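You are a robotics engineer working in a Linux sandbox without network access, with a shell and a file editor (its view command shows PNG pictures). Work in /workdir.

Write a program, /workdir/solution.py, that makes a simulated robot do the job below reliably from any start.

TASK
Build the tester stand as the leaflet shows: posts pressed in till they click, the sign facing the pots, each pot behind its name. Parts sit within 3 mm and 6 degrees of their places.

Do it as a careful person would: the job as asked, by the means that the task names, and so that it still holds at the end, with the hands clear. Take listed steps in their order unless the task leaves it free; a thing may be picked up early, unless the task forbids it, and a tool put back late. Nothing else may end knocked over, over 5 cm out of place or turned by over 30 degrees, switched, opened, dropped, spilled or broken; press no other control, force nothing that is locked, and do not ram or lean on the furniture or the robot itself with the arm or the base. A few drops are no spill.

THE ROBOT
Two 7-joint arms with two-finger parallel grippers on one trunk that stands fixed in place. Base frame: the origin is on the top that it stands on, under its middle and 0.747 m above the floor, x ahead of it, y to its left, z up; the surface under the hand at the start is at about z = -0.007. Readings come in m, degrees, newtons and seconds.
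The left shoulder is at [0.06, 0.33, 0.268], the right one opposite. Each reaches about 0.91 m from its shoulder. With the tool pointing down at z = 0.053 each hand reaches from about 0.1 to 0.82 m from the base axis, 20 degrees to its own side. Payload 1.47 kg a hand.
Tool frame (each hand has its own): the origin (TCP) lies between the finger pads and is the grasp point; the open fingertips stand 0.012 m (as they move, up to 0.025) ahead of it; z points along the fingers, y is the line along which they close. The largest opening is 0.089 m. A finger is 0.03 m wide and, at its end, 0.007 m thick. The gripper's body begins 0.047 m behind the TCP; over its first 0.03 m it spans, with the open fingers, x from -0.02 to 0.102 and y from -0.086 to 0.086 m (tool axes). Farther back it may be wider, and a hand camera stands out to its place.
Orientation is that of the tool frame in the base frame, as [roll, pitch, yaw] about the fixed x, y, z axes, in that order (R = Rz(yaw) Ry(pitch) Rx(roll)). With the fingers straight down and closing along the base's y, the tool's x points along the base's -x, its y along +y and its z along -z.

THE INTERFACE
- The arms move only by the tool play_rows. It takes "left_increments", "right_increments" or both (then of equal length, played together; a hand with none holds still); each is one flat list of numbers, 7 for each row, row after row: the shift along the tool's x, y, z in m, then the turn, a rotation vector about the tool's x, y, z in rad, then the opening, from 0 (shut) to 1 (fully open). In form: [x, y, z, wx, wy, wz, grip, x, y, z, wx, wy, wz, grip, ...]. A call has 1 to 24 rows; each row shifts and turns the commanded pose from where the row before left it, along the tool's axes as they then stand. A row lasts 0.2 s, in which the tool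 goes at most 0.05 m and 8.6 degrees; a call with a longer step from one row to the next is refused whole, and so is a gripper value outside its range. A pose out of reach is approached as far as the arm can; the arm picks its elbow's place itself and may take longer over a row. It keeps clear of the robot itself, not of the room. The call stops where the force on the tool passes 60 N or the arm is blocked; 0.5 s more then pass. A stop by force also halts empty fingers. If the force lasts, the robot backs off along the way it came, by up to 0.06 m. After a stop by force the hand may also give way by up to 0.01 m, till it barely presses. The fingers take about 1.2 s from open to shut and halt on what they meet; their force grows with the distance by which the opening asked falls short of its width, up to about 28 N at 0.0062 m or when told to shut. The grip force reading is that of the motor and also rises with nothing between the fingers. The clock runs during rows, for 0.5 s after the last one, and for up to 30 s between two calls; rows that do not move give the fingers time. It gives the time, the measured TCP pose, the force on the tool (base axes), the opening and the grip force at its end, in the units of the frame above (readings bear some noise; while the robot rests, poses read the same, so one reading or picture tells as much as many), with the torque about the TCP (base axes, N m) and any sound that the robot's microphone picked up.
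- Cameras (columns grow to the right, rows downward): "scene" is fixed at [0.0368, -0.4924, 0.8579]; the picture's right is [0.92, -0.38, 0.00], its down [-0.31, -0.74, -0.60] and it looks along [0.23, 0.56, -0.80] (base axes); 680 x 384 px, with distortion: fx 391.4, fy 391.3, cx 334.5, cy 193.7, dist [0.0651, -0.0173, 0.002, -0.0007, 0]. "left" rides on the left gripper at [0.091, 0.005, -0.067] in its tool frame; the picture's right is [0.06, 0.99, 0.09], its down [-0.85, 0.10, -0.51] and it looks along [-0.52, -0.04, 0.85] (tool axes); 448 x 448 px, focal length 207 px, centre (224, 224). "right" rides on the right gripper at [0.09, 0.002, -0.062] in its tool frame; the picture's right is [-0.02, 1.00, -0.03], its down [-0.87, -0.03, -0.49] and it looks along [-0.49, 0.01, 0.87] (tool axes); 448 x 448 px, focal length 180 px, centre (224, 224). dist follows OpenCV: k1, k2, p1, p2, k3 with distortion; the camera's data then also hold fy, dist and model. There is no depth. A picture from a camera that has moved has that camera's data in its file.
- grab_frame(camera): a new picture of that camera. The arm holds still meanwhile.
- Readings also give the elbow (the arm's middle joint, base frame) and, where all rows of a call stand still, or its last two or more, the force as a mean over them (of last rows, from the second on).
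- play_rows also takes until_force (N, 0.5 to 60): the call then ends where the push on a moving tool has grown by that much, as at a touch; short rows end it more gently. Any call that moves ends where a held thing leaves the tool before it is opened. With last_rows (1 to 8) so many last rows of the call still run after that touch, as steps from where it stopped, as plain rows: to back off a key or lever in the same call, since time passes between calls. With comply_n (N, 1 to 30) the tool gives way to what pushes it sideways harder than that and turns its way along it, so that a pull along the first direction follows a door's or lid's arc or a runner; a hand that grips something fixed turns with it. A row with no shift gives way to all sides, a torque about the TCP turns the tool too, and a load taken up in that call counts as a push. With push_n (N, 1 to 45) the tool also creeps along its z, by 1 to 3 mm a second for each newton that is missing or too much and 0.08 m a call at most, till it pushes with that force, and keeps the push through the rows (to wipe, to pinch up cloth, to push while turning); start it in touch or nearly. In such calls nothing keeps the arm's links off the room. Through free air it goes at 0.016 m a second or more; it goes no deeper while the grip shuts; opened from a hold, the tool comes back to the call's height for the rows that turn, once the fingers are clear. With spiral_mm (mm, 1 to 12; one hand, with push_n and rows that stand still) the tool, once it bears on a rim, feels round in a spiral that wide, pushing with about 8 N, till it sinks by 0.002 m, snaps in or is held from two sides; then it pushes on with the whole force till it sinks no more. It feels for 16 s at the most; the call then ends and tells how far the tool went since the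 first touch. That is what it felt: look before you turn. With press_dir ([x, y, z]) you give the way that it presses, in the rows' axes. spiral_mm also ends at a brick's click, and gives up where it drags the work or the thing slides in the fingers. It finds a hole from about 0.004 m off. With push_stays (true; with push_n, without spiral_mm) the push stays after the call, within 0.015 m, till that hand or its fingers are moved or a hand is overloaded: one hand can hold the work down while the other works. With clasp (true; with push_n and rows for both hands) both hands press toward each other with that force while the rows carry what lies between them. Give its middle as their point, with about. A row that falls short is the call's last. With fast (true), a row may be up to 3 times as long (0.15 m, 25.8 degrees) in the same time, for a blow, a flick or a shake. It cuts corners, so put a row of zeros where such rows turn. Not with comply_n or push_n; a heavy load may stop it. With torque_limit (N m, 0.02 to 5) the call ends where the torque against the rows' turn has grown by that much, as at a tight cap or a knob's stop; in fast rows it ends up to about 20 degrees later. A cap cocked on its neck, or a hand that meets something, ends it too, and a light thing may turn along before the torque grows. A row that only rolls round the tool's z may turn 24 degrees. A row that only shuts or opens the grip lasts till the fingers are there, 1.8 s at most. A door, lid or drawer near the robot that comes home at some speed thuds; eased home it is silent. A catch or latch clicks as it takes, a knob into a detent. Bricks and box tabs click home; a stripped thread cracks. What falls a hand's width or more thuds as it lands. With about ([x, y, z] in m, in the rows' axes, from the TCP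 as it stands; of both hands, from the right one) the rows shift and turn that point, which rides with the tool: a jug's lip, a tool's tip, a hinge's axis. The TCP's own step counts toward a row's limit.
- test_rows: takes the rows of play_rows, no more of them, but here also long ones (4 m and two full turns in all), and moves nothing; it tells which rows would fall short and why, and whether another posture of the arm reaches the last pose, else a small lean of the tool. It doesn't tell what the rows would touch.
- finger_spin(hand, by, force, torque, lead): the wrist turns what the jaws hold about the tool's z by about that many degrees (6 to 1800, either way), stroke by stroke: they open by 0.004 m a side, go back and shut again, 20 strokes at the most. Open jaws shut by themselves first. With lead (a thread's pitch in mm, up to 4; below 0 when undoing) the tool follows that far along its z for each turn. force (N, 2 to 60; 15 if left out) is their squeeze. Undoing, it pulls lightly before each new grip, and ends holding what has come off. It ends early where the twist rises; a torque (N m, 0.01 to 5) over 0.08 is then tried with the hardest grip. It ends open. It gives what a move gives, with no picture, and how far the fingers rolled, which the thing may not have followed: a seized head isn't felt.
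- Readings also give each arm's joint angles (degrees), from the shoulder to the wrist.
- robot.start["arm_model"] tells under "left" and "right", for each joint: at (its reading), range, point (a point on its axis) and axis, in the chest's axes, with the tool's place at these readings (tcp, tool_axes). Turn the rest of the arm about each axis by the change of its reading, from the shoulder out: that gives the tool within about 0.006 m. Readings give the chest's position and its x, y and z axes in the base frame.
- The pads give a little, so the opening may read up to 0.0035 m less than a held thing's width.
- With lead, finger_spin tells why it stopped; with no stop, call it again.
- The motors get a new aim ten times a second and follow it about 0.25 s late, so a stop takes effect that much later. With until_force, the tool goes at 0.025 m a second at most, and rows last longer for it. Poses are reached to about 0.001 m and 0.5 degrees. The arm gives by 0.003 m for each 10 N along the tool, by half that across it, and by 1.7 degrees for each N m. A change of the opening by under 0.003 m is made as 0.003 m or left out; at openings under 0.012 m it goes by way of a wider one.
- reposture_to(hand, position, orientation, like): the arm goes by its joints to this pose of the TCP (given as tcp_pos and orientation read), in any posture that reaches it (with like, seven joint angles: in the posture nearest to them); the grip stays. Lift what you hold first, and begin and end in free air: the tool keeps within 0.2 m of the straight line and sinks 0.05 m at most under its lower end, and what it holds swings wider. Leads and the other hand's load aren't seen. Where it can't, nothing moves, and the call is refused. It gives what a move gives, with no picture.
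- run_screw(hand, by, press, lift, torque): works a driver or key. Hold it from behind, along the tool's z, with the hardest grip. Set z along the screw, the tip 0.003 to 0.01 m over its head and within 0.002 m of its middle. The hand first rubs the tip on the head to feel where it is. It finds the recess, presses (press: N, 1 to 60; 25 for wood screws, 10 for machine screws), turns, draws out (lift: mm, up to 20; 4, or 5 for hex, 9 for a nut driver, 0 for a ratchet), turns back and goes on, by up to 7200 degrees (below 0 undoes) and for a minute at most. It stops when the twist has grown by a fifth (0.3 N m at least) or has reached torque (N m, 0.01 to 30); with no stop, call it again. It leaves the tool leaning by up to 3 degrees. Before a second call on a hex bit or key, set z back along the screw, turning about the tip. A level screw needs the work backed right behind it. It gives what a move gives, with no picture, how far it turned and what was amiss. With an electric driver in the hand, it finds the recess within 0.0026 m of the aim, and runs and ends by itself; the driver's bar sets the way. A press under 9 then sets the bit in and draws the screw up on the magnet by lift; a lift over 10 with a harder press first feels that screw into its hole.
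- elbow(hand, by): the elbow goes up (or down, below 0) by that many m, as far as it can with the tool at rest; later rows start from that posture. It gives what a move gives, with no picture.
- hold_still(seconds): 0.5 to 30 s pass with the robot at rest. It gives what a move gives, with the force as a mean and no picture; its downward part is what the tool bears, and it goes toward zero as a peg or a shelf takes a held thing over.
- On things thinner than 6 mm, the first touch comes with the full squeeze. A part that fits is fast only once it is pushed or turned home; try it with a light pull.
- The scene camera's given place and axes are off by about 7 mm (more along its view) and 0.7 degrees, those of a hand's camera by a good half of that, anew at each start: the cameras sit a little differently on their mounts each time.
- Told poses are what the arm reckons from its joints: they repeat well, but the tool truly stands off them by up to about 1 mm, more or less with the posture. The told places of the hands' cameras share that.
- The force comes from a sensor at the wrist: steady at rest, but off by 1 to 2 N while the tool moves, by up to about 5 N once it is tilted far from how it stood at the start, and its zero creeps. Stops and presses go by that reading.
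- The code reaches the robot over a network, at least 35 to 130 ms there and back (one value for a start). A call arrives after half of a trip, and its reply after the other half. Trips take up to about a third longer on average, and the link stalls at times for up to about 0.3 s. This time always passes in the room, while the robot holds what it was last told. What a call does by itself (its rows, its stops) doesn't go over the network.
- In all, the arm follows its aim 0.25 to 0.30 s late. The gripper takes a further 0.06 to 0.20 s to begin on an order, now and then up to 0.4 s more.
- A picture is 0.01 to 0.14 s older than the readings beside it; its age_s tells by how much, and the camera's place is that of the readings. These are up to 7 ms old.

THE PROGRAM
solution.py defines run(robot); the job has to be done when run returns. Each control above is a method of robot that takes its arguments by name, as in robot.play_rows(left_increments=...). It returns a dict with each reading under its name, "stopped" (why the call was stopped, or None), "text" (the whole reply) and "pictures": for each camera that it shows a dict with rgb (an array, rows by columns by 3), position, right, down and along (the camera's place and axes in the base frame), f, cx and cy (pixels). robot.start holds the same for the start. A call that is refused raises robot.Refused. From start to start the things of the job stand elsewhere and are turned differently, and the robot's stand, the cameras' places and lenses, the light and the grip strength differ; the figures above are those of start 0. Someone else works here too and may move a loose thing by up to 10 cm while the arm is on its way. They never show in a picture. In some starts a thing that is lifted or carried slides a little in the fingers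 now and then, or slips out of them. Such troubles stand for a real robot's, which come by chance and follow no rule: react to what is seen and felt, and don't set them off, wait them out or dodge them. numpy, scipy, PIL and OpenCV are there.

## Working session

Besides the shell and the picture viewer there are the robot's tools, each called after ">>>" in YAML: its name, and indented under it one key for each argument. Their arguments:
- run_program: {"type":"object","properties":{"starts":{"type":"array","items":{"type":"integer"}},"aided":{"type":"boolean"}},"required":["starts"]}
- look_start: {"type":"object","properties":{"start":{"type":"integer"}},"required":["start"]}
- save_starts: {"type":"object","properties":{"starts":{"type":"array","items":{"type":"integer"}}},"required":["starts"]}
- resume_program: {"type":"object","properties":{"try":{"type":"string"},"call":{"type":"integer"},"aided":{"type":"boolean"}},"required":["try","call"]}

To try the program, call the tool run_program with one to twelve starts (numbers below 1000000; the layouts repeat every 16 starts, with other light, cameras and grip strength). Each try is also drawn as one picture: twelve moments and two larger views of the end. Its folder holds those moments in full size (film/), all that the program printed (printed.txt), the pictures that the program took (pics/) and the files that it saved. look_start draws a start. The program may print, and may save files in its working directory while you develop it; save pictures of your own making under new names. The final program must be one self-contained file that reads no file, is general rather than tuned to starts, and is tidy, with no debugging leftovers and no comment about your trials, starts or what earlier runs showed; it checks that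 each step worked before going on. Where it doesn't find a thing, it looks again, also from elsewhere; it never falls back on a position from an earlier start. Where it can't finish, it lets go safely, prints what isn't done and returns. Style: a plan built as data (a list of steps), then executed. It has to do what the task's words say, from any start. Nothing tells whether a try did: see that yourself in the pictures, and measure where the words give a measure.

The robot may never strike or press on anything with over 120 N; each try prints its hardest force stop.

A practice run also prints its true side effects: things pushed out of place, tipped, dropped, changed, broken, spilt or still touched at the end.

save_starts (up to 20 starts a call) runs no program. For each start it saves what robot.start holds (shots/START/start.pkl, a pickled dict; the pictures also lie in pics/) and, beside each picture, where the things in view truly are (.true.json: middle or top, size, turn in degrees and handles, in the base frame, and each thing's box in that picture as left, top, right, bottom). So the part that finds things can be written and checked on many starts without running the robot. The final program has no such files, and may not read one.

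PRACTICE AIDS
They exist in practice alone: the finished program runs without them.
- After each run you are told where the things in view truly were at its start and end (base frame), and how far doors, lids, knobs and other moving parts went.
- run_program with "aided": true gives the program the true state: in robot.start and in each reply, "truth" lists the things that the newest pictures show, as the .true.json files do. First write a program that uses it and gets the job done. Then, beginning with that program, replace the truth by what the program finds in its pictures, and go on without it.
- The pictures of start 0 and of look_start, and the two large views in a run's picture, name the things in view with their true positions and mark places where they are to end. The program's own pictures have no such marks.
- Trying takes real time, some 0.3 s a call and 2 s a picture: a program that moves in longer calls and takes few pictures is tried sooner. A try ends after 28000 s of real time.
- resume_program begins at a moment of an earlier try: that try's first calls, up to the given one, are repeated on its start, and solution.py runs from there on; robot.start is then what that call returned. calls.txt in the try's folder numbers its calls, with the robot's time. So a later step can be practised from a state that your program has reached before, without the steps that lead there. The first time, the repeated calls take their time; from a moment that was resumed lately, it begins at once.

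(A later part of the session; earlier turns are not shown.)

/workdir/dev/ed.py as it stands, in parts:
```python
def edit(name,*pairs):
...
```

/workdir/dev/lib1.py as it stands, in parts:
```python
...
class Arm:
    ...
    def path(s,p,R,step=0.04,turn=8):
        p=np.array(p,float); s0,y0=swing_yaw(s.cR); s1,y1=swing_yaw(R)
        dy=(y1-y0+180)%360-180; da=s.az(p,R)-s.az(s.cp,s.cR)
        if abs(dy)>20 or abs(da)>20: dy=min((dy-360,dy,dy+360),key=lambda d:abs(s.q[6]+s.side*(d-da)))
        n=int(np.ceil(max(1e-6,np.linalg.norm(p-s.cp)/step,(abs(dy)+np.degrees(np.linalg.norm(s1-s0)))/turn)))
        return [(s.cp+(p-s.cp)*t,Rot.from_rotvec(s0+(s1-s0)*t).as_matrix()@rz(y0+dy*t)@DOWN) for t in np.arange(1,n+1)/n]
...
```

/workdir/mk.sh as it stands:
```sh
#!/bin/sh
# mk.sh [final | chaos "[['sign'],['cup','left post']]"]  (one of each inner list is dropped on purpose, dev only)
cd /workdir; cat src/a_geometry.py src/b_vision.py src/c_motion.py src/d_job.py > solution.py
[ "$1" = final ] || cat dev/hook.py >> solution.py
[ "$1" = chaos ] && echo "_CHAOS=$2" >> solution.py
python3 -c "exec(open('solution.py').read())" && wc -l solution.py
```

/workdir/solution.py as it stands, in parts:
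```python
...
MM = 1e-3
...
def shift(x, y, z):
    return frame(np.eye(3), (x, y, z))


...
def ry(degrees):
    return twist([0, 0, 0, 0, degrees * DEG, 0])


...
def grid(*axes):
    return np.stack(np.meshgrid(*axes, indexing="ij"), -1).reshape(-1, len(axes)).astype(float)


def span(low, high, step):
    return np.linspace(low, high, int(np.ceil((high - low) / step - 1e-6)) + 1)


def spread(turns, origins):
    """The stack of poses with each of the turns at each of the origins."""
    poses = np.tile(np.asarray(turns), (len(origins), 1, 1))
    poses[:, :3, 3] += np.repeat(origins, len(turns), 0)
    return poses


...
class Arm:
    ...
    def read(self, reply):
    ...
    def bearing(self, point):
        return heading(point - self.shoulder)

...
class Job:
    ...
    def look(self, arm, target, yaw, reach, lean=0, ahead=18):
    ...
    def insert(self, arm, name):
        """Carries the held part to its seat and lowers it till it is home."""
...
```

```bash
cd /workdir && sed -n 1,340p src/d_job.py
```

```text
# ---------------------------------------------------------------- the job

# Where each part belongs: its host, the place of its middle over the host's top, and how deep
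# it reaches below the rim that it has to pass (mm at the kit's nominal size).
Seat = namedtuple("Seat", "hand host x y z depth")
SEATS = {
    "left post": Seat("right", "base", -95, 46, 25, 11),
    "right post": Seat("right", "base", 95, 46, 25, 11),
    "shelf": Seat("left", "base", 0, 46, 56, 11),
    "sign": Seat("left", "shelf", -30, 0, 27, 12),
    "cup": Seat("right", "shelf", 52, 0, 0.5, 22),
    "lemongrass pot": Seat("right", "base", None, -26, 8, 12),
    "turmeric pot": Seat("right", "base", None, -26, 8, 12),
    "vanilla pot": Seat("right", "base", None, -26, 8, 12),
}
OTHER = {"left": "right", "right": "left"}
POSTS = ("left post", "right post")
HOLDERS = ("first holder", "second holder")
WARM_POTS = ("turmeric pot", "vanilla pot")
STATIONS = grid((0.22, 0.36), span(-0.5, 0.5, 0.2), [0])
# The pictures of the base: how far aside from its middle, the hand's yaw, the distance and the lean.
BASE_VIEWS = ((0.05, 10, 0.22, 0), (-0.05, 10, 0.22, 0), (0, 90, 0.25, -25), (0, 90, 0.21, 15),
              (0, 180, 0.31, 0), (0, 180, 0.2, 0))
ATTEMPTS = 6
HOVER = 16 * MM
MEETING_POINT = (0.3, 0, 0.18)


def shade(points, views, others=()):
    """The middle hue, saturation and value that the pictures show at the points."""
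    spots = [(view, view.index(view.pixels(points[view.sees(points, others)]))) for view in views]
    return np.median(np.vstack([view.hsv[at][view.free[at]] for view, at in spots] + [np.zeros((1, 3))]), axis=0)


def glow(hsv):
    """Higher for turmeric's orange than for vanilla's brown."""
    return hsv[1] + hsv[2]


def lettering(sign, pose, view):
    """What share of the sign's face is much lighter than the rest; None where it is seen edge on."""
    points = apply(pose, grid(span(-45, 45, 1.5), [0], span(-8, 28, 1.5)) * sign.k)
    slant = unit(view.eye - place(pose)) @ pose[:3, 1]
    points += np.sign(slant) * sign.width / 2 * pose[:3, 1]
    at = view.index(view.pixels(points))
    if abs(slant) < 0.22 or view.free[at].mean() < 0.7:
        return None
    green = view.image[at][view.free[at], 1]
    return np.mean(green > 1.35 * np.percentile(green, 30) + 8)


class Job:
    def __init__(self, robot):
        self.robot = robot
        self.arms = {name: Arm(robot, name) for name in ("left", "right")}
        self.columns = np.vstack([column(0, 0, 0.04), *(arm.column for arm in self.arms.values())])
        self.parts, self.things, self.seats = {}, {}, dict(SEATS)
        self.glows, self.flat_spots, self.bumps = {}, [], np.zeros((0, 3))
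        self.lost, self.seated, self.felt_home, self.clicked = {*SEATS, *HOLDERS}, set(), set(), set()
        self.sightings, self.table, self.failures = {}, 0.0, []
        self.hints, self.alarms, self.held_look = {}, [], None

    # ---- getting about

    def others(self, *names):
        return [thing for name, thing in self.things.items() if name not in (*names, *self.lost)]

    def cloud(self, *names):
        """Points on all but the named things; one that is lost still counts where it was."""
        return np.vstack([cloud_of(thing for name, thing in self.things.items() if name not in names), self.bumps])

    def unfold(self, hand):
        arm = self.arms[hand]
        arm.move(frame(arm.aim, (0.36, arm.aim[1, 3], 0.29)))
        arm.swing_to(frame(pointing(50 * arm.side), (0.32, 0.26 * arm.side, 0.29)))

    def park(self, hand):
        arm = self.arms[hand]
        if not arm.parked:
            cloud = np.vstack([self.cloud(), self.arms[OTHER[hand]].outline()])
            arm.travel(frame(pointing(180), arm.shoulder + (0, 0.37 * arm.side, -0.03)), cloud)
            arm.parked = True

    def use(self, hand):
        """That hand's arm, with the other one out of its way."""
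        self.park(OTHER[hand])
        return self.arms[hand]

    def hands_for(self, name, point):
        """The hands that can work at a point, the part's usual one first."""
        usual = self.seats[name].hand if name in self.seats else "right"
        hands = [hand for hand, arm in self.arms.items() if arm.side * point[1] > -0.32]
        return sorted(hands, key=lambda hand: hand != usual)

    def look(self, arm, target, yaw, reach, lean=0, ahead=18):
        pose, cloud = arm.outlook(target, yaw, reach, lean, ahead), self.cloud()
        clearance = 0.07 if arm.load else 0
        while gaps(hand_boxes(FULL_OPENING), pose, cloud).min() < 0.025 or pose[2, 3] < self.table + 0.125:
            pose = raised(pose, 0.01)
        try:
            arm.travel(arm.outward(raised(pose, clearance)), cloud)
        except Trouble as trouble:
            print(f"{trouble}; looking from there")
        if not arm.load:
            arm.open_to(FULL_OPENING)
        return arm.view()

    def look_around(self, arm, target, reach, turn=0):
        """Three pictures of a place, from three sides."""
        rolls = sorted((turn - 100, turn, turn + 100), reverse=bool(arm.posture(arm.aim).roll > 0))
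        return [self.look(arm, target, arm.bearing(target) + 180 + arm.side * roll, reach, 0, 28 if reach < 0.25 else 22)
                for roll in rolls]

    # ---- finding things

    def sight_base(self, hand):
        """Takes pictures of the base from several sides, till they agree on where it is."""
        arm, model = self.use(hand), Base(1)
        for y in (0.07, -0.05, 0.2, 0.07):
            views = [self.look(arm, np.array([0.26, y, 0]), 10 * arm.side, 0.33)]
            first = find_base(views[0], model, 0.011, span(0.84, 1.16, 0.02))
            if first.score < LIKELY:
                continue
            middle = views[0].on_level(views[0].pixels(place(first.pose))[None], 0.0)[0]
            views += [self.look(arm, middle + (0, aside, 0), yaw * arm.side, reach, lean)
                      for aside, yaw, reach, lean in BASE_VIEWS]
            finds = [(view, find_base(view, model, 0.011, span(0.84, 1.16, 0.02))) for view in views]
            if sum(found.score > 0.9 for _, found in finds) >= 4:
                self.sightings[hand] = list(refit_sightings(finds))
                if len(self.sightings[hand]) >= 5 and solve_mount(self.sightings[hand]).misfit < 0.45:
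                    return
        raise Trouble("the base was not found")

    def measure(self, name):
        """Calibrates the cameras on the base, sizes the parts like it and reads which name stands where."""
        scale = np.mean([solve_mount(sightings).scale for sightings in self.sightings.values()])
        for hand, sightings in self.sightings.items():
            self.arms[hand].mount, pose, _, _ = solve_mount(sightings, scale)
            views = [view for view, _ in sightings]
            for view in views:
                view.remount(self.arms[hand].mount)
        base, post, warm = Base(scale), Post(scale, DARK_BROWN), Pot(scale, ORANGE_BROWN)
        self.parts = {"base": base, "shelf": Shelf(scale), "sign": Sign(scale), "lemongrass pot": Pot(scale, GREEN),
                      **dict.fromkeys(WARM_POTS, warm), "cup": Cup(scale, GREY),
                      **dict.fromkeys(HOLDERS, Holder(scale)), **dict.fromkeys(POSTS, post)}
        self.table = pose[2, 3] - base.half
        self.things[name] = Thing(base, pose)
        self.things["leaflet"] = find_leaflet(views, self.table)
        names = {x: shade(apply(pose, base.k * grid(span(x - 31, x + 31, 2), (y - 7, y + 7), [9])), views)
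                 for x, y, _, _ in base.prints_mm}
        green = min(names, key=lambda x: abs(names[x][0] - 110))
        brown, orange = sorted(set(names) - {green}, key=lambda x: glow(names[x]))
        for pot, x in (("lemongrass pot", green), ("turmeric pot", orange), ("vanilla pot", brown)):
            self.seats[pot] = SEATS[pot]._replace(x=x)
        self.sightings.clear()

    def survey(self, hand):
        """Looks over the tray on that hand's side of the base."""
        arm = self.use(hand)
        middle = place(self.things["base"].pose) + (0.03, 0.28 * arm.side, 0)
        views = self.look_around(arm, middle, 0.28)
        self.recognise(views, middle, 0.2, [name for name, seat in SEATS.items() if seat.hand == hand])
        self.things[f"{hand} rim"] = find_rim(views, middle, self.table + 0.0115)

    def recognise(self, views, middle, radius, sought, bar=FAIR):
        """Brings what is known of the things around a place up to date; right there, a score of bar will do."""
        spots = middle[:2] + grid(*[span(-radius, radius, 3 * MM)] * 2)
        spots = spots[spots[:, 0] > 0.06]
        known = [name for name in self.parts if name not in self.lost]
        for name in known:
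            if norm((place(self.things[name].pose) - middle)[:2]) < radius and not self.is_fast(name):
                self.confirm(name, views, spots, name in sought)
        if self.lost.issuperset(WARM_POTS):
            self.glows.clear()
        sought = {*sought, *known}
        if not self.clicked.issuperset(POSTS):
            sought.update(HOLDERS)
        if "base" in self.lost:
            base = self.parts["base"]
            found = max((find_base(view, base, self.table + 2 * base.half, np.ones(1)) for view in views),
                        key=lambda f: f.score)
            if found.score > LIKELY:
                self.note("base", settle(base, found.pose, views, self.others()).pose, views)
        for part in dict.fromkeys(self.parts.values()):
            for name in sought & self.lost & set(SEATS):
                if self.parts[name] is part and self.seats[name].host not in self.lost:
                    found = settle(part, self.seat_pose(name), views, self.others(), (4, 3))
                    enough = LIKELY if name in self.felt_home else SURE if name in WARM_POTS else FAIR
                    if found.score > enough and self.in_seat(name, found.pose):
                        self.note(name, found.pose, views)
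            missing = [name for name in self.parts if self.parts[name] is part and name in self.lost]
            if sought.intersection(missing):
                found = search(part, views, spots, self.table, self.others(), len(missing))[:len(missing)]
                found.sort(key=lambda f: (f.score < CREDIBLE, -abs(f.pose[2, 2])))
                for name, (score, pose) in zip(missing, found):
                    if score > (bar if norm(place(pose) - middle) < 0.02 else CREDIBLE):
                        self.note(name, pose, views)
                    else:
                        self.hints.setdefault(name, []).append(Found(score, pose))
        if len(self.glows) == 2 and self.glows["turmeric pot"] < self.glows["vanilla pot"]:
            for record in (self.things, self.glows):
                record["turmeric pot"], record["vanilla pot"] = record["vanilla pot"], record["turmeric pot"]

    def confirm(self, name, views, spots, closely):
        """Fits a thing anew where the pictures show its place, and counts it as lost if it isn't there."""
        part, pose = self.things[name]
        others = self.others(name)
        if sum(edges_in_view(part, pose, view, others)[1] for view in views) > 1.3:
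            found = settle(part, pose, views, others, (4, 3))
            if closely and LIKELY < found.score < SURE and name in set(SEATS) - self.felt_home:
                found = max([found, *search(part, views, spots, self.table, others)],
                            key=lambda f: f.score - 0.08 * (f is not found))
            if found.score < LIKELY:
                looks = [agreement(part, pose, view, others, 2.1) for view in views]
                if closely or not any(score > SURE and share > 0.4 for score, share in looks):
                    self.lost.add(name)
            elif closely or distance(found.pose, pose)[0] > 3:
                self.note(name, found.pose, views)

    def note(self, name, pose, views):
        part = self.parts[name]
        if name in WARM_POTS and name not in self.glows:
            self.glows[name] = glow(shade(apply(pose, part.skin), views, self.others(name)))
        if name == "sign":
            faces = [((view.eye - place(pose)) @ pose[:3, 1] < 0, lettering(part, pose, view)) for view in views]
            votes = [(share - 0.04) * (1 if front else -1) for front, share in faces if share is not None]
            pose = pose @ rz(180 * (sum(votes) < 0))
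        if isinstance(part, (Pot, Cup)) and pose[2, 2] > 0.999 and pose[2, 3] - part.half < self.table + 8 * MM:
            if not self.in_seat(name, pose) and all(norm(spot - place(pose)) > 0.035 for spot in self.flat_spots):
                self.flat_spots.append(place(raised(pose, -part.half)))
        self.relocate(name, pose)
        self.lost.discard(name)
        self.hints.pop(name, None)

    def relocate(self, name, pose):
        """Notes a thing's new pose; what is seated in it goes along."""
        for guest in self.seated:
            if self.seats[guest].host == name:
                self.relocate(guest, pose @ inv(self.things[name].pose) @ self.things[guest].pose)
        self.things[name] = Thing(self.parts[name], pose)

    def is_fast(self, name):
        """Whether a post has clicked in and been seen in its place, so that it is now part of the base."""
        return name in self.clicked and name in self.seated

    def look_closely(self, name, hand, middle, bar=FAIR):
        """Looks at a place from close by; tells whether the named thing is there."""
        arm = self.use(hand or self.hands_for(name, middle)[0])
        self.recognise(self.look_around(arm, middle, 0.21), middle, 0.14, [name], bar)
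        return name not in self.lost and norm(place(self.things[name].pose) - middle) < 0.05

    def inspect(self, name, hand=None):
        """Takes a close look at a thing; if it isn't where it was, looks for it from there outward."""
        def hints():
            return [place(pose) for _, pose in sorted(self.hints.get(name, []), key=lambda f: -f.score)]

        near = place(self.things[name if name in self.things else "base"].pose) * (1, 1, 0)
        stations, tried = [near, *sorted(STATIONS, key=lambda station: norm(station - near))], []
        for count in range(2 * len(stations)):
            leads = [spot for spot in hints() if all(norm(spot - other) > 0.02 for other in tried)]
            if leads or name not in self.lost:
                tried.append(leads[0] if leads else place(self.things[name].pose))
                if self.look_closely(name, hand, tried[-1]):
                    return
            elif stations:
                station = stations.pop(0)
                if hand in (None, *self.hands_for(name, station)):
                    arm = self.use(hand or self.hands_for(name, station)[0])
                    self.recognise(self.look_around(arm, station, 0.28, 25 * (-1) ** count), station, 0.2, [name])
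        if not any(self.look_closely(name, hand, spot, LIKELY) for spot in hints()[:1]):
            raise Trouble(f"the {name} was not found")

    # ---- moving things

    def seat_pose(self, name):
        seat = self.seats[name]
        part, pose = self.things[seat.host]
        return pose @ shift(seat.x * part.k, seat.y * part.k, part.half + seat.z * part.k)

    def in_seat(self, name, pose):
        """Whether a part that is seen at this pose sits in its place."""
        if self.seats[name].host in self.lost:
            return False
        part, off = self.parts[name], inv(self.seat_pose(name)) @ pose
        if isinstance(part, Round):
            turn = angle(off[:3, 2] * (np.sign(off[2, 2]) if part.reversible else 1), UP)
        else:
            turn = distance(np.eye(4), off)[1]
        felt = name in self.felt_home
        return norm(off[:2, 3]) < 3 * MM and abs(off[2, 3]) < (6 if felt else 3) * MM and turn < 6

    def stopovers(self, name):
        """The poses on flat spots in which a part can be left, to be gripped anew."""
        part, pose = self.things[name]
        if isinstance(part, Round):
            base, base_pose = self.things["base"]
            spots = self.flat_spots + [apply(base_pose, (0, 42 * base.k, base.half))]
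            spots = [spot for spot in spots if norm(spot - place(pose)) > 0.04]
            lying = [rz(a) @ ry(90) for a in (0, 45, 90, 135)]
            ways = ([] if part.reversible else [shift(0, 0, part.half)]) + [raised(turn, part.radius) for turn in lying]
            for way, spot in itertools.product(ways, spots[::-1]):
                if gaps(bounds(part), shift(*spot) @ way, self.cloud(name, "base")).min() > 0.01:
                    yield shift(*spot) @ way

    def site(self, name, pose, approach=0.03):
        return Site(pose, np.vstack([self.cloud(name), self.columns]), self.table + 0.012, approach, self.failures)

    def choose(self, name, goals):
        """The arm and the grip that take a part to the first goal that allows it, and that goal's index."""
        part, pose = self.things[name]
        poses = [pose]
        if isinstance(part, Round):
            ends = [pose, pose @ rx(180)] if part.reversible else [pose]
            poses = [frame(rz(heading(end[:3, 2])) @ ry(angle(end[:3, 2], UP)), place(end)) for end in ends]
        for index, goal in enumerate(goals):
            for hand in self.hands_for(name, place(pose)):
                sources = [self.site(name, pose, 0.06) for pose in poses]
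                for source, pick in transfers(self.arms[hand], part, sources, self.site(name, goal)):
                    self.things[name] = Thing(part, source)
                    return self.use(hand), pick, index
        raise Trouble(f"no way was found to grip the {name}")

    def check_still_there(self, arm, name):
        part, pose = self.things[name]
        score, share = agreement(part, pose, arm.view(), self.others(name), 2.1, by_colour=False)
        if share > 0.15 and score < 0.45 - 0.1 * self.alarms.count(name):
            self.alarms.append(name)
            raise Moved(f"the {name} seems to have moved")

    @contextlib.contextmanager
    def trying(self, tool):
        """Keeps a pose of the tool from being chosen again if it leads to trouble."""
        try:
            yield
        except Trouble as trouble:
            if not isinstance(trouble, Moved):
                self.failures.append(tool)
            raise
```

```bash
cd /workdir && sed -n 341,700p src/d_job.py; cat dev/hook.py
```

```text
    def pick(self, arm, name, option):
        """Grips a part, looking on the way down whether it is still there."""
        part, pose = self.things[name]
        lift = max(0.06, cloud_of([self.things[name]])[:, 2].max() + 0.05 - option.tool[2, 3])
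        arm.travel(raised(option.tool, lift), self.cloud())
        arm.check_reach(option.tool)
        arm.open_to(option.opening)
        arm.steady(raised(option.tool, lift - 0.015))
        self.check_still_there(arm, name)
        touched = arm.lower(arm.aim[2, 3] - option.tool[2, 3], 6, 4)
        if arm.pose[2, 3] - option.tool[2, 3] > 4.5 * MM:
            if touched:
                self.bumps = np.vstack([self.bumps, arm.fingertips()])
            raise Trouble(f"the fingers didn't get down beside the {name}")
        if touched:
            arm.rise(MM)
        self.check_still_there(arm, name)
        arm.open_to(0)
        if not arm.holds(part):
            arm.open_to(max(option.opening, arm.opening + 6 * MM))
            raise Trouble(f"the fingers missed the {name}")
        self.take(arm, part, pose)
        del self.things[name]
        self.lost.add(name)

    def take(self, arm, part, pose):
        """Notes how a part sits in the hand that has just shut on it, and how its camera sees it there."""
        arm.load = Thing(part, centred(part, inv(arm.pose) @ pose))
        self.held_look = fit_held(part, arm.pose, arm.load.pose, [arm.view()], 0.5).pose

    def hand_over(self, giver, part, held):
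        """Passes the sign from a hand that has it by its edges to the other, which takes it by its faces."""
        taker = self.arms[OTHER[giver.name]]
        pad = shift(-np.copysign(33, inv(held)[0, 3]) * part.k, 0, 10 * part.k + fingertip(part.width))
        holds, back = (pad @ DOWN, pad @ rz(180) @ DOWN), shift(0, 0, -0.09)
        meetings = spread([rz(yaw) @ rx(-lean * taker.side) @ ry(pitch) @ rz(spin) for yaw, lean, pitch, spin
                           in grid(span(-60, 60, 15), (35, 45, 55), (-15, 0, 15), (0, 180))], [MEETING_POINT])
        costs = 2 * abs(meetings[:, 0, 2]) + [
            sum(giver.strain(meetings @ inv(held) @ off) + taker.strain(meetings @ hold @ off)
                for off in (np.eye(4), back)) for hold in holds]
        if costs.min() == np.inf:
            raise Trouble("the hands can't meet")
        way, where = np.unravel_index(costs.argmin(), costs.shape)
        giver.travel(meetings[where] @ inv(held), self.cloud())
        giver.check_load("sign")
        tool = giver.pose @ held @ holds[way]
        taker.open_to(0.03)
        taker.travel(tool @ back, self.cloud())
        try:
            taker.move(tool, pace=10)
            taker.open_to(0)
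            if not taker.holds(part):
                raise Trouble(f"the {taker.name} hand missed the sign")
        except Trouble:
            taker.open_to(0.03)
            taker.move(tool @ back, pace=10)
            self.park(taker.name)
            raise
        giver.open_to(FULL_OPENING)
        self.take(taker, part, giver.pose @ held)
        giver.load = None
        giver.move(giver.aim @ back, pace=10)
        return self.use(taker.name)

    def vantage(self, arm, helper, cloud):
        """The best pose, if there is one, from which the helper sees what the arm holds from the side."""
        hand, points, rated = Hand(arm.opening), cloud_of([arm.load])[::5], []
        target = apply(arm.pose, place(arm.load.pose))
        for yaw, reach in itertools.product(range(0, 360, 15), (0.24, 0.29, 0.35, 0.42)):
            pose = helper.outlook(target, yaw, reach, 28, 28)
            eye = apply(inv(arm.pose) @ pose, helper.eye)
            merit = 6 * abs(unit(eye)[1]) - 3 * hand.hides(eye, points).mean() - 8 * reach
            cost = helper.strain(pose) + (helper.posture(pose).slew / 80) ** 2 - merit
            clear = gaps(hand_boxes(FULL_OPENING), pose, np.vstack([cloud, self.columns])).min() > 0.028
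            if cost < np.inf and clear and helper.side * (pose[1, 3] - target[1]) > 0.03:
                rated.append((cost, pose))
        poses = [pose for _, pose in sorted(rated, key=lambda entry: entry[0])]
        return next((pose for pose in poses[:20] if helper.route(pose, cloud).room > 0.026), None)

    def side_view(self, arm, host):
        """A picture of what an arm holds from the other hand, tied to the host as the first hand sees it."""
        helper, cloud = self.arms[OTHER[arm.name]], np.vstack([self.cloud(), arm.outline()])
        pose = self.vantage(arm, helper, cloud)
        if pose is None:
            return []
        try:
            helper.travel(pose, cloud)
            view = helper.view()
        except Trouble as trouble:
            print(trouble)
            return []
        finally:
            self.park(helper.name)
        view.screens = [Thing(Hand(arm.opening), arm.pose)]
        part, known = self.things[host]
        seen = fit(part, known, [view], (1, 1, 1, 0.01, 0.01, 0.2),
                   [*self.others(host), Thing(arm.load.part, arm.pose @ arm.load.pose)], (3, 2, 2))
        view.remount(inv(view.told) @ known @ inv(seen) @ view.camera)
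        return [view]

    def check_hold(self, arm, name, thorough=False):
        """Looks whether the held part has slid, and if so, finds how it sits now."""
        part, held = arm.load
        arm.check_load(name)
        view = arm.view()
        found = find_held(part, arm.pose, self.held_look, [view])
        gain = found.score - fit_held(part, arm.pose, self.held_look, [view], 0.5).score
        slid = gain > 0.15 and (distance(found.pose, self.held_look) > 1.5).any()
        if slid or thorough:
            views = self.side_view(arm, self.seats[name].host)
            if slid and (views or thorough or gain > 0.33):
                held = found.pose @ inv(self.held_look) @ held
            if views:
                held = find_held(part, arm.pose, held, [view, *views]).pose
            arm.load = Thing(part, centred(part, held))
            self.held_look = fit_held(part, arm.pose, held, [view], 0.5).pose

    def check_host(self, arm, name):
        """Fits the part's host anew from where the hand is; tells whether it is still there."""
        host, view = self.seats[name].host, arm.view()
        part, pose = self.things[host]
        others = [*self.others(host), Thing(arm.load.part, arm.pose @ arm.load.pose)]
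        pose = fit(part, pose, [view], (1, 1, 0.01, 0.01, 0.01, 0.5), others, (5, 4, 3, 2))
        score, share = agreement(part, pose, view, others, 2.1, by_colour=False)
        if share > 0.1 and score < 0.45:
            return False
        self.relocate(host, pose)
        return True

    def carry(self, arm, name, goal, height):
        """Takes the held part to that height over its goal."""
        part, held = arm.load
        for _ in range(4):
            for option in options(arm, part, inv(held), self.site(name, goal), (3.5 * MM, 2 * MM))[:1]:
                try:
                    arm.travel(raised(option.tool, height), self.cloud())
                    arm.check_reach(option.tool)
                    return
                except Trouble:
                    arm.check_load(name)
                    self.failures.append(option.tool)
        self.seats[name] = self.seats[name]._replace(hand=OTHER[arm.name])
        raise Trouble(f"the {name} can't be set down as it is held")

    def insert(self, arm, name):
        """Carries the held part to its seat and lowers it till it is home."""
        part, seat = self.parts[name], self.seats[name]
        depth = seat.depth * part.k

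        def height():
            return (arm.pose @ arm.load.pose)[2, 3] - self.seat_pose(name)[2, 3]

        self.carry(arm, name, self.seat_pose(name), depth + HOVER)
        for attempt in range(5):
            if not self.check_host(arm, name):
                self.inspect(seat.host, arm.name)
                self.carry(arm, name, self.seat_pose(name), depth + HOVER)
            self.check_hold(arm, name, attempt > 0 or name == "sign")
            tool = level_grip(part, self.seat_pose(name), arm.load.pose, arm.pose)
            arm.steady(raised(tool, depth + 5 * MM))
            for force in (4, 7, 9):
                before = height()
                touched = arm.lower(before + 11 * MM, force, 2)
                if height() < 2.5 * MM or height() > before - 0.5 * MM:
                    break
            if touched and height() > 0.6 * depth and attempt > 0:
                arm.feel_round()
            if height() < 4.5 * MM and arm.holds(part):
                return
            arm.rise(depth + HOVER - height())
            if not touched:
                arm.check_load(name)
                self.failures.append(tool)
                self.carry(arm, name, self.seat_pose(name), depth + HOVER)
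        raise Trouble(f"the {name} doesn't go into its place")

    def set_down(self, arm, name, goals):
        """Lowers the held part, till it bears, onto the first of the goals that the hand can reach."""
        for goal in goals:
            if not arm.is_laden():
                return
            try:
                self.carry(arm, name, goal, 2 * HOVER)
                arm.steady(arm.aim)
                if arm.lower(3 * HOVER, 4, 2):
                    return
            except Trouble as trouble:
                print(trouble)
        if arm.is_laden():
            arm.lower(arm.pose[2, 3] - self.table, 4, 3)

    def let_go(self, arm, name):
        """Opens the hand if it holds the part, and backs off upward."""
        if arm.load:
            part, held = arm.load
            self.things[name], arm.load = Thing(part, arm.pose @ held), None
            if arm.holds(part) and part is self.parts[name]:
                self.lost.discard(name)
            arm.open_to(part.width + 7 * MM)
        arm.rise(0.06, 7.5)

    def transfer(self, name):
        """Takes a part to its seat, or to a place from which it can be taken there."""
        part, pose = self.things[name]
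        goals, flip = [self.seat_pose(name), *self.stopovers(name)], rx(-90 * np.sign(pose[2, 1]))
        lies_flat = isinstance(part, Sign) and abs(pose[2, 1]) > 0.7
        if lies_flat:
            self.things[name], goals = Thing(FlatSign(part.k / MM), pose @ flip), [pose @ flip]
            self.lost.add(name)
        arm, option, index = self.choose(name, goals)
        clicks, refuges = arm.clicks, [self.things[name].pose, *goals[1:]]
        try:
            with self.trying(option.tool):
                self.pick(arm, name, option)
            if lies_flat:
                arm = self.hand_over(arm, part, arm.load.pose @ inv(flip))
            if index == 0:
                self.insert(arm, name)
                self.felt_home.add(name)
            else:
                self.set_down(arm, name, [goals[index], *refuges])
        except Trouble as trouble:
            print(f"{trouble}; looking again")
            arm = next((holder for holder in self.arms.values() if holder.load), arm)
            if arm.is_laden():
                arm.rise(np.clip(self.table + 0.2 - arm.aim[2, 3], 0, 0.04))
                self.set_down(self.use(arm.name), name, refuges)
        self.let_go(arm, name)
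        if arm.clicks > clicks and name in POSTS:
            self.clicked.add(name)

    def mount(self, name):
        """Brings a part to its seat, and sees that it sits there."""
        for attempt in itertools.count():
            self.inspect(name)
            while name in WARM_POTS and len(self.glows) < 2:
                self.inspect(next(pot for pot in WARM_POTS if pot not in self.glows))
            if self.seats[name].host in self.lost:
                self.inspect(self.seats[name].host)
            if self.in_seat(name, self.things[name].pose):
                self.seated.add(name)
                self.bumps = np.zeros((0, 3))
                return
            if attempt == ATTEMPTS or any(self.seats[guest].host == name for guest in self.seated):
                raise Trouble(f"the {name} is not in its place")
            self.seated.discard(name)
            self.felt_home.discard(name)
            self.transfer(name)

    def press(self, name):
        """Presses a post home with the shut fingertips, till it clicks."""
        arm = self.use(self.seats[name].hand)
        for _ in range(3):
            if name in self.clicked:
                return
            part, pose = self.things[name]
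            top = place(self.seat_pose(name)) + UP * (part.half + fingertip(0))
            tools = spread([pointing(a) for a in range(0, 360, 10)], [top])
            room = [min(0.03, gaps(hand_boxes(0), tool, self.site(name, pose).cloud).min()) for tool in tools]
            tool = tools[np.argmin(arm.strain(tools) - 100 * np.array(room))]
            arm.open_to(0)
            arm.travel(raised(tool, 0.025), self.cloud())
            arm.steady(raised(tool, 0.012))
            clicks, free_force = arm.clicks, arm.force
            arm.lower(0.016, 4, 2)
            arm.push(free_force, 50)
            arm.rise(0.04, 5)
            if arm.clicks > clicks:
                self.clicked.add(name)
            else:
                self.mount(name)
        raise Trouble(f"the {name} did not click")

    def review(self, name):
        """Looks the finished stand over, and mounts again what isn't in its place any more."""
        self.inspect(name)
        for part in SEATS:
            if not self.is_fast(part) and (part in self.lost or not self.in_seat(part, self.things[part].pose)):
                self.mount(part)

    def stand_down(self, name):
        """Sets down what a hand still holds and takes both hands away."""
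        with contextlib.suppress(Trouble):
            for arm in self.arms.values():
                if arm.load:
                    self.set_down(arm, name, [])
                    self.let_go(arm, name)
            for hand in sorted(self.arms, key=lambda hand: -self.arms[hand].side * self.arms[hand].pose[1, 3]):
                self.park(hand)


Step = namedtuple("Step", "action subject")
PLAN = [
    Step(Job.unfold, "left"),
    Step(Job.unfold, "right"),
    Step(Job.sight_base, "right"),
    Step(Job.sight_base, "left"),
    Step(Job.measure, "base"),
    Step(Job.survey, "left"),
    Step(Job.survey, "right"),
    Step(Job.mount, "left post"),
    Step(Job.press, "left post"),
    Step(Job.mount, "right post"),
    Step(Job.press, "right post"),
    Step(Job.mount, "shelf"),
    Step(Job.mount, "sign"),
    Step(Job.mount, "cup"),
    Step(Job.mount, "lemongrass pot"),
    Step(Job.mount, "turmeric pot"),
    Step(Job.mount, "vanilla pot"),
    Step(Job.review, "base"),
    Step(Job.park, "right"),
    Step(Job.park, "left"),
]


def run(robot):
    job = Job(robot)
    for index, (action, subject) in enumerate(PLAN):
        try:
            action(job, subject)
        except Exception as trouble:
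            print(f"Stopped: {trouble}.")
            print("Not done:", ", ".join(f"{step.action.__name__} {step.subject}" for step in PLAN[index:]))
            job.stand_down(subject)
            return
    print("The tester stand is built.")


# ======== dev hook
import pickle as _pk, time as _tm, traceback as _tb
np.set_printoptions(precision=1, suppress=True, linewidth=220)
_LOG=[]; _VIEWS=[]; _S={'t':0,'truth':{},'job':None,'n':0}
def _f(p): return '[%s]'%' '.join('%.1f'%v for v in np.ravel(p))
def _pose(T): return '%s yaw %.1f tilt %.1f'%(_f(place(T)/MM),heading(T[:3,0]),angle(T[:3,2],UP))
def _tool(T): 
    t,y=tilt_and_yaw(T); return '%s yaw %.0f tilt %.0f'%(_f(place(T)/MM),y,norm(t)/DEG)
def _say(*a): print('%d|%.0f'%(_S['n'],_S['t']),*a)
class _Tap:
    def __init__(s,r): s.r=r; s.start=r.start; s.Refused=r.Refused
    def __getattr__(s,k):
        def call(**kw):
            try: rep=getattr(s.r,k)(**kw)
            except s.r.Refused as e:
                _LOG.append((k,kw,str(e))); _say('REFUSED',k,str(e)[:200]); raise
            _S['n']+=1; _S['t']=rep.get('t',_S['t'])
            keep=dict(rep)
            if rep.get('pictures'): keep['pictures']={c:{**p,'rgb':cv2.imencode('.png',np.asarray(p['rgb']))[1]} for c,p in rep['pictures'].items()}
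            _LOG.append((k,kw,keep))
            if k=='test_rows' and 'every row is in reach' not in rep['text']: _say('  test:',rep['text'][:170].replace('\n',' '))
            if rep.get('heard'): _say('  heard',rep['heard'])
            if rep.get('stopped') and 'as was asked' not in rep['stopped']: _say('  stopped',rep['stopped'][:150])
            if k=='grab_frame': _S['truth']=rep.get('truth')
            return rep
        return call
def _wrap(cls,name,after=None,before=None):
    old=getattr(cls,name)
    def new(*a,**k):
        if before: before(*a,**k)
        r=old(*a,**k)
        if after: after(r,*a,**k)
        return r
    new.__name__=name; setattr(cls,name,new)
_TN={'left post':'post','right post':'post','shelf':'top shelf','sign':'sign','cup':'spatula cup','base':'tester stand base','lemongrass pot':'lemongrass tester','turmeric pot':'turmeric tester','vanilla pot':'vanilla tester'}
def _err(name,T):
    c=[t for t in _S['truth'] or [] if t['name']==_TN[name]]
    if not c: return ''
    t=min(c,key=lambda t:norm(place(T)-t['centre'])); return 'ERR %s tyaw %s ttilt %s'%(_f((place(T)-t['centre'])/MM),t.get('yaw'),t.get('tilt'))
def _insp(r,j,name,*a):
    T=j.things[name].pose; off=''
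    if name in j.seats and j.seats[name].host in j.things:
        o=inv(j.seat_pose(name))@T
        if norm(place(o))<.03: off='OFF %s'%_pose(o)
    _say('inspect',name,'v%d'%(len(_VIEWS)-1),off or _pose(T),'q%.2f'%judge(j.parts[name],T,_S['views'],j.others(name)).score,_err(name,T))
def _slim():
    if _S.get('replay') and len(_VIEWS)>16:
        for k in ('hsv','edge_distance'): _VIEWS[-17][0].__dict__.pop(k,None)
_wrap(Job,'inspect',_insp)
_wrap(Job,'look_around',lambda r,*a:_S.update(views=r))
_wrap(Arm,'view',lambda r,a:_VIEWS.append((r,dict(_S['job'].things),_S['truth']) if _S.get('replay') else None) or _slim())
_META=[]
def _meta(r,a):
    j=_S['job']; _META.append(dict(i=len(_LOG)-1,n=_S['n'],hand=a.name,tool=a.pose,opening=a.opening,mount=a.mount,things={k:t.pose for k,t in j.things.items() if k in j.parts and k not in j.lost},load=a.load and a.load.pose,name=_S.get('name'),table=j.table,scale=j.parts and j.parts['base'].k/MM))
_wrap(Arm,'view',_meta)
_wrap(Job,'mount',None,lambda j,n:_S.update(name=n))
_wrap(Job,'__init__',lambda r,j,*a:_S.update(job=j))
_wrap(Job,'measure',lambda r,j,h:_say('calibrated',h,_pose(j.things['base'].pose),'s %.4f'%(j.parts['base'].k/MM),_err('base',j.things['base'].pose)))
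_wrap(Job,'survey',lambda r,j,h:_say('survey',h,'missing',[n for n in j.parts if n in j.lost and j.seats.get(n,['right'])[0]==h]))
_wrap(Job,'confirm',lambda r,j,n,*a:n not in j.lost or _say('  LOST',n,'v%d'%(len(_VIEWS)-1)))
_wrap(Job,'choose',lambda r,j,n,*a:_say(' choose',r[0].name,_tool(r[1].tool),'cost %.1f open %.0f'%(r[1].cost,r[1].opening/MM),'' if not r[2] else 'STOPOVER '+_pose(a[0][r[2]])))
_wrap(Job,'pick',lambda r,j,arm,n,*a:_S.update(v0=len(_VIEWS)-1) or _say(' picked v%d open %.1f/%.1f'%(len(_VIEWS)-1,arm.opening/MM,j.parts[n].width/MM)))
_wrap(Arm,'lower',lambda r,a,d,*k:_say('  lower %.1f went %.1f'%(d/MM,(_S['z']-a.pose[2,3])/MM),'F',_f(a.force)),lambda a,*k:_S.update(z=a.pose[2,3]))
_wrap(Arm,'push',lambda r,a,f,*k:_say('  push went',_f((place(a.pose)-_S['p'])/MM),'F',_f(a.force-f)),lambda a,*k:_S.update(p=place(a.pose)))
_HOLD=[]
def _ch(r,j,arm,name,*a):
    _HOLD.append((name,_S['v'],len(_VIEWS),_S['held'],_S['look'],arm.load.pose,arm.pose,_S['v0']))
    _say('  hold v%d+%d'%(_S['v'],len(_VIEWS)-_S['v']-1),_tool(arm.pose),'slid',_f(step_between(_S['held'],arm.load.pose)[:3]/MM),'%.1f'%distance(_S['held'],arm.load.pose)[1],_err(name,arm.pose@arm.load.pose),'mytilt %.1f'%angle((arm.pose@arm.load.pose)[:3,2],UP))
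_wrap(Job,'check_hold',_ch,lambda j,arm,*a:_S.update(held=arm.load.pose,look=j.held_look,v=len(_VIEWS)))
_wrap(Job,'check_host',lambda r,j,arm,n:(not r or distance(_S['host'],j.seat_pose(n))[0]>1) and _say('  host',r,_f((place(j.seat_pose(n))-place(_S['host']))/MM)),lambda j,arm,n:_S.update(host=j.seat_pose(n)))
_wrap(Job,'stand_down',None,lambda *a:print(_tb.format_exc()[-600:]))
def _final(robot):
    T=sum([l[2].get('truth') or [] for l in _LOG if l[0]=='grab_frame'][-3:],[]); j=_S['job']
    if not any(t['name']==_TN['base'] for t in T) or not j.parts: return
    b=[t for t in T if t['name']==_TN['base']][0]; B=frame(j.things['base'].pose,b['centre']); k=j.parts['base'].k; bad=[]; worst=0
    for n,s in j.seats.items():
        p=np.array([s.x,s.y,9+s.z])+((0,46,62) if s.host=='shelf' else 0); c=[t for t in T if t['name']==_TN[n]]
        if not c: bad.append(n+' unseen'); continue
        t=min(c,key=lambda t:norm(apply(B,p*k)-t['centre'])); e=(apply(inv(B),t['centre'])-p*k)/MM; worst=max(worst,norm(e))
        if norm(e)>2.5 or min(t['tilt'],180-t['tilt'] if 'post' in n else 99)>3 or (n in('sign','shelf') and abs(wrap(t['yaw']-b['yaw']))>3): bad.append('%s %s yaw %s tilt %s'%(n,_f(e),t['yaw'],t['tilt']))
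    _say('FINAL worst %.1f'%worst,bad,len(j.clicked))
_CHAOS=[]
def _drop(r,a,*k):
    n=_S.get('name')
    if a.load and n in _S['drop']:
        _S['drop'][n]-=1
        if _S['drop'][n]<0 or k==():
            del _S['drop'][n]; _say('CHAOS drop',n,_tool(a.pose)); a.open_to(a.opening+.008); a.rise(.06*(k==())+.001); a.open_to(0); raise Trouble('dropped')
_wrap(Arm,'swing_to',_drop)
_wrap(Job,'check_hold',None,lambda j,a,*k:_drop(0,a))
PLAN=[Step(getattr(Job,s.action.__name__),*s[1:]) for s in PLAN]
_run=run
def run(robot):
    _S['replay']=getattr(robot,'__dict__',{}).get('replay')
    g=np.random.default_rng(int(np.asarray(robot.start['pictures']['scene']['rgb']).sum())); _S['drop']={str(g.choice(c)):int(g.integers(0,3)) for c in _CHAOS}
    try: _run(_Tap(robot)); _final(_Tap(robot))
    except Exception: print(_tb.format_exc())
    finally:
        import resource; _say('end, cpu %.0f views %d rss %d'%(_tm.process_time(),len(_VIEWS),resource.getrusage(0).ru_maxrss//1000))
        if not getattr(robot,'__dict__',{}).get('replay'): _pk.dump((robot.start,_LOG),open('log.pkl','wb')); _pk.dump(_META,open('meta.pkl','wb')); print('.'+' '*2600+'.')
```

```bash
cd /workdir && ./mk.sh final && awk 'length>120{print FILENAME":"FNR": "length": "$0}' src/*.py; python3 -m pyflakes solution.py 2>&1 | head; cat dev/sum.sh; cat dev/ed.py; ls runs | tail -10; df -h . | tail -1
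```

```text
1900 solution.py
src/b_vision.py:268: 123:     circles = spread([np.eye(4)], np.vstack([np.c_[spots, np.full(len(spots), table + k * MM)] for k in (15, 23, 31, 39)]))
src/b_vision.py:343: 128:     slides = spread([pad @ ry(a) @ inv(pad) for a in range(-24, 25, 3)], grid(span(-16, 16, 1.6), [0], span(-16, 16, 1.6)) * MM)
src/d_job.py:112: 121:         return [self.look(arm, target, arm.bearing(target) + 180 + arm.side * roll, reach, 0, 28 if reach < 0.25 else 22)
python3.13: No module named pyflakes
#!/bin/sh
# dev/sum.sh 015 : oddities of each try
for d in runs/$1_start*; do echo "== ${d#runs/} $(grep -aE 'is built|end, cpu|FINAL' $d/printed.txt | tr '\n' ' ' | sed -E 's/The tester stand is//; s/[0-9]+\|[0-9]+ FINAL//; s/end, cpu.*//')"; grep -avE 'FINAL|inspect|choose [a-z]+ \[[^S]*$|picked|lower|push went|heard snap|ERR \[-?[01]\.. -?[01]\.. -?[01]\..\].*mytilt|missing \[\]|calibrated|host True|is built|end, cpu|^\.|^ *$|Not done|holder|stopped stopped' $d/printed.txt | sed -E 's/hold (v[0-9+]+) .* slid/hold \1 slid/; s/; the commanded pose is now the measured one//; s/tyaw [-0-9.]+ //; s/it found no way.*//; s/the (left|right) arm stopped: stopped//' | grep -av 'slid.*[0-9]  mytilt' | cut -c1-140 | head -${2:-14}; done
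def edit(name,*pairs):
    p='/workdir/'+({'a':'src/a_geometry.py','b':'src/b_vision.py','c':'src/c_motion.py','d':'src/d_job.py','h':'dev/hook.py'}[name]); s=open(p).read()
    for a,b in zip(pairs[::2],pairs[1::2]):
        if isinstance(a,tuple):
            assert s.count(a[0])==1,(s.count(a[0]),a[0]); i=s.index(a[0]); j=s.index(a[1],i+1) if a[1] else len(s); s=s[:i]+b+s[j:]
        else:
            assert s.count(a)==1,(s.count(a),a); s=s.replace(a,b)
    open(p,'w').write(s)
022_start91
022_start94
023_start88
023_start89
023_start92
023_start93
023_start96
023_start97
023_start98
023_start99
/dev/vda        252G  9.0G   73G  12% /
```

```bash
cd /workdir && export OPENBLAS_NUM_THREADS=1 && cp -r src dev/src_023 && python3 - <<'E'
import sys; sys.path.insert(0,'dev')
from ed import edit
edit('b',
"""    circles = spread([np.eye(4)], np.vstack([np.c_[spots, np.full(len(spots), table + k * MM)] for k in (15, 23, 31, 39)]))
""","""    circles = spread([np.eye(4)], over(spots, table, (15, 23, 31, 39)))
""",
"""        origins = np.vstack([np.c_[spots, np.full(len(spots), table + height + k * MM)] for k in (3, 10, 18)])
""","""        origins = over(spots, table + height, (3, 10, 18))
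""",
"""def guesses_by_tint(""",'''def over(spots, level, heights_mm):
    """Points over each of the spots, at each of the heights above a level."""
    return np.vstack([np.c_[spots, np.full(len(spots), level + k * MM)] for k in heights_mm])


def guesses_by_tint(''',
"""    pad = shift(0, 0, 0.01)
    slides = spread([pad @ ry(a) @ inv(pad) for a in range(-24, 25, 3)], grid(span(-16, 16, 1.6), [0], span(-16, 16, 1.6)) * MM)
""","""    pad, steps = shift(0, 0, 0.01), span(-16, 16, 1.6) * MM
    slides = spread([pad @ ry(a) @ inv(pad) for a in range(-24, 25, 3)], grid(steps, [0], steps))
""")
edit('d',
"""        return [self.look(arm, target, arm.bearing(target) + 180 + arm.side * roll, reach, 0, 28 if reach < 0.25 else 22)
                for roll in rolls]
""","""        ahead = 28 if reach < 0.25 else 22
        return [self.look(arm, target, arm.bearing(target) + 180 + arm.side * roll, reach, 0, ahead) for roll in rolls]
""")
E
./mk.sh final; awk 'length>120' solution.py
python3 - <<'E'
import ast,re
s=open('/workdir/solution.py').read(); t=ast.parse(s)
names=set()
for n in ast.walk(t):
    if isinstance(n,(ast.FunctionDef,ast.ClassDef)): names.add(n.name)
    if isinstance(n,ast.Name) and isinstance(n.ctx,ast.Store): names.add(n.id)
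    if isinstance(n,ast.Attribute) and isinstance(n.ctx,ast.Store): names.add(n.attr)
print([n for n in names if len(re.findall(r'\b'+n+r'\b',s))<2])
for f in ast.walk(t):
    if isinstance(f,ast.FunctionDef):
        st={n.id for n in ast.walk(f) if isinstance(n,ast.Name) and isinstance(n.ctx,ast.Store)}|{a.arg for a in f.args.args}
        ld={n.id for n in ast.walk(f) if isinstance(n,ast.Name) and isinstance(n.ctx,ast.Load)}
        u=st-ld-{'_','self'}
        if u: print(f.name,u)
E
```

```text
1905 solution.py
['run']
find_base {'count'}
patches {'eye'}
patches {'eye'}
hides {'eye'}
```

```bash
cd /workdir && export OPENBLAS_NUM_THREADS=1 && python3 - <<'E'
import sys; sys.path.insert(0,'dev')
from ed import edit
edit('b',"    count, labels, stats, _ = cv2","    _, labels, stats, _ = cv2")
E
./mk.sh final; cp solution.py dev/final_024.py
```

```text
1905 solution.py
```

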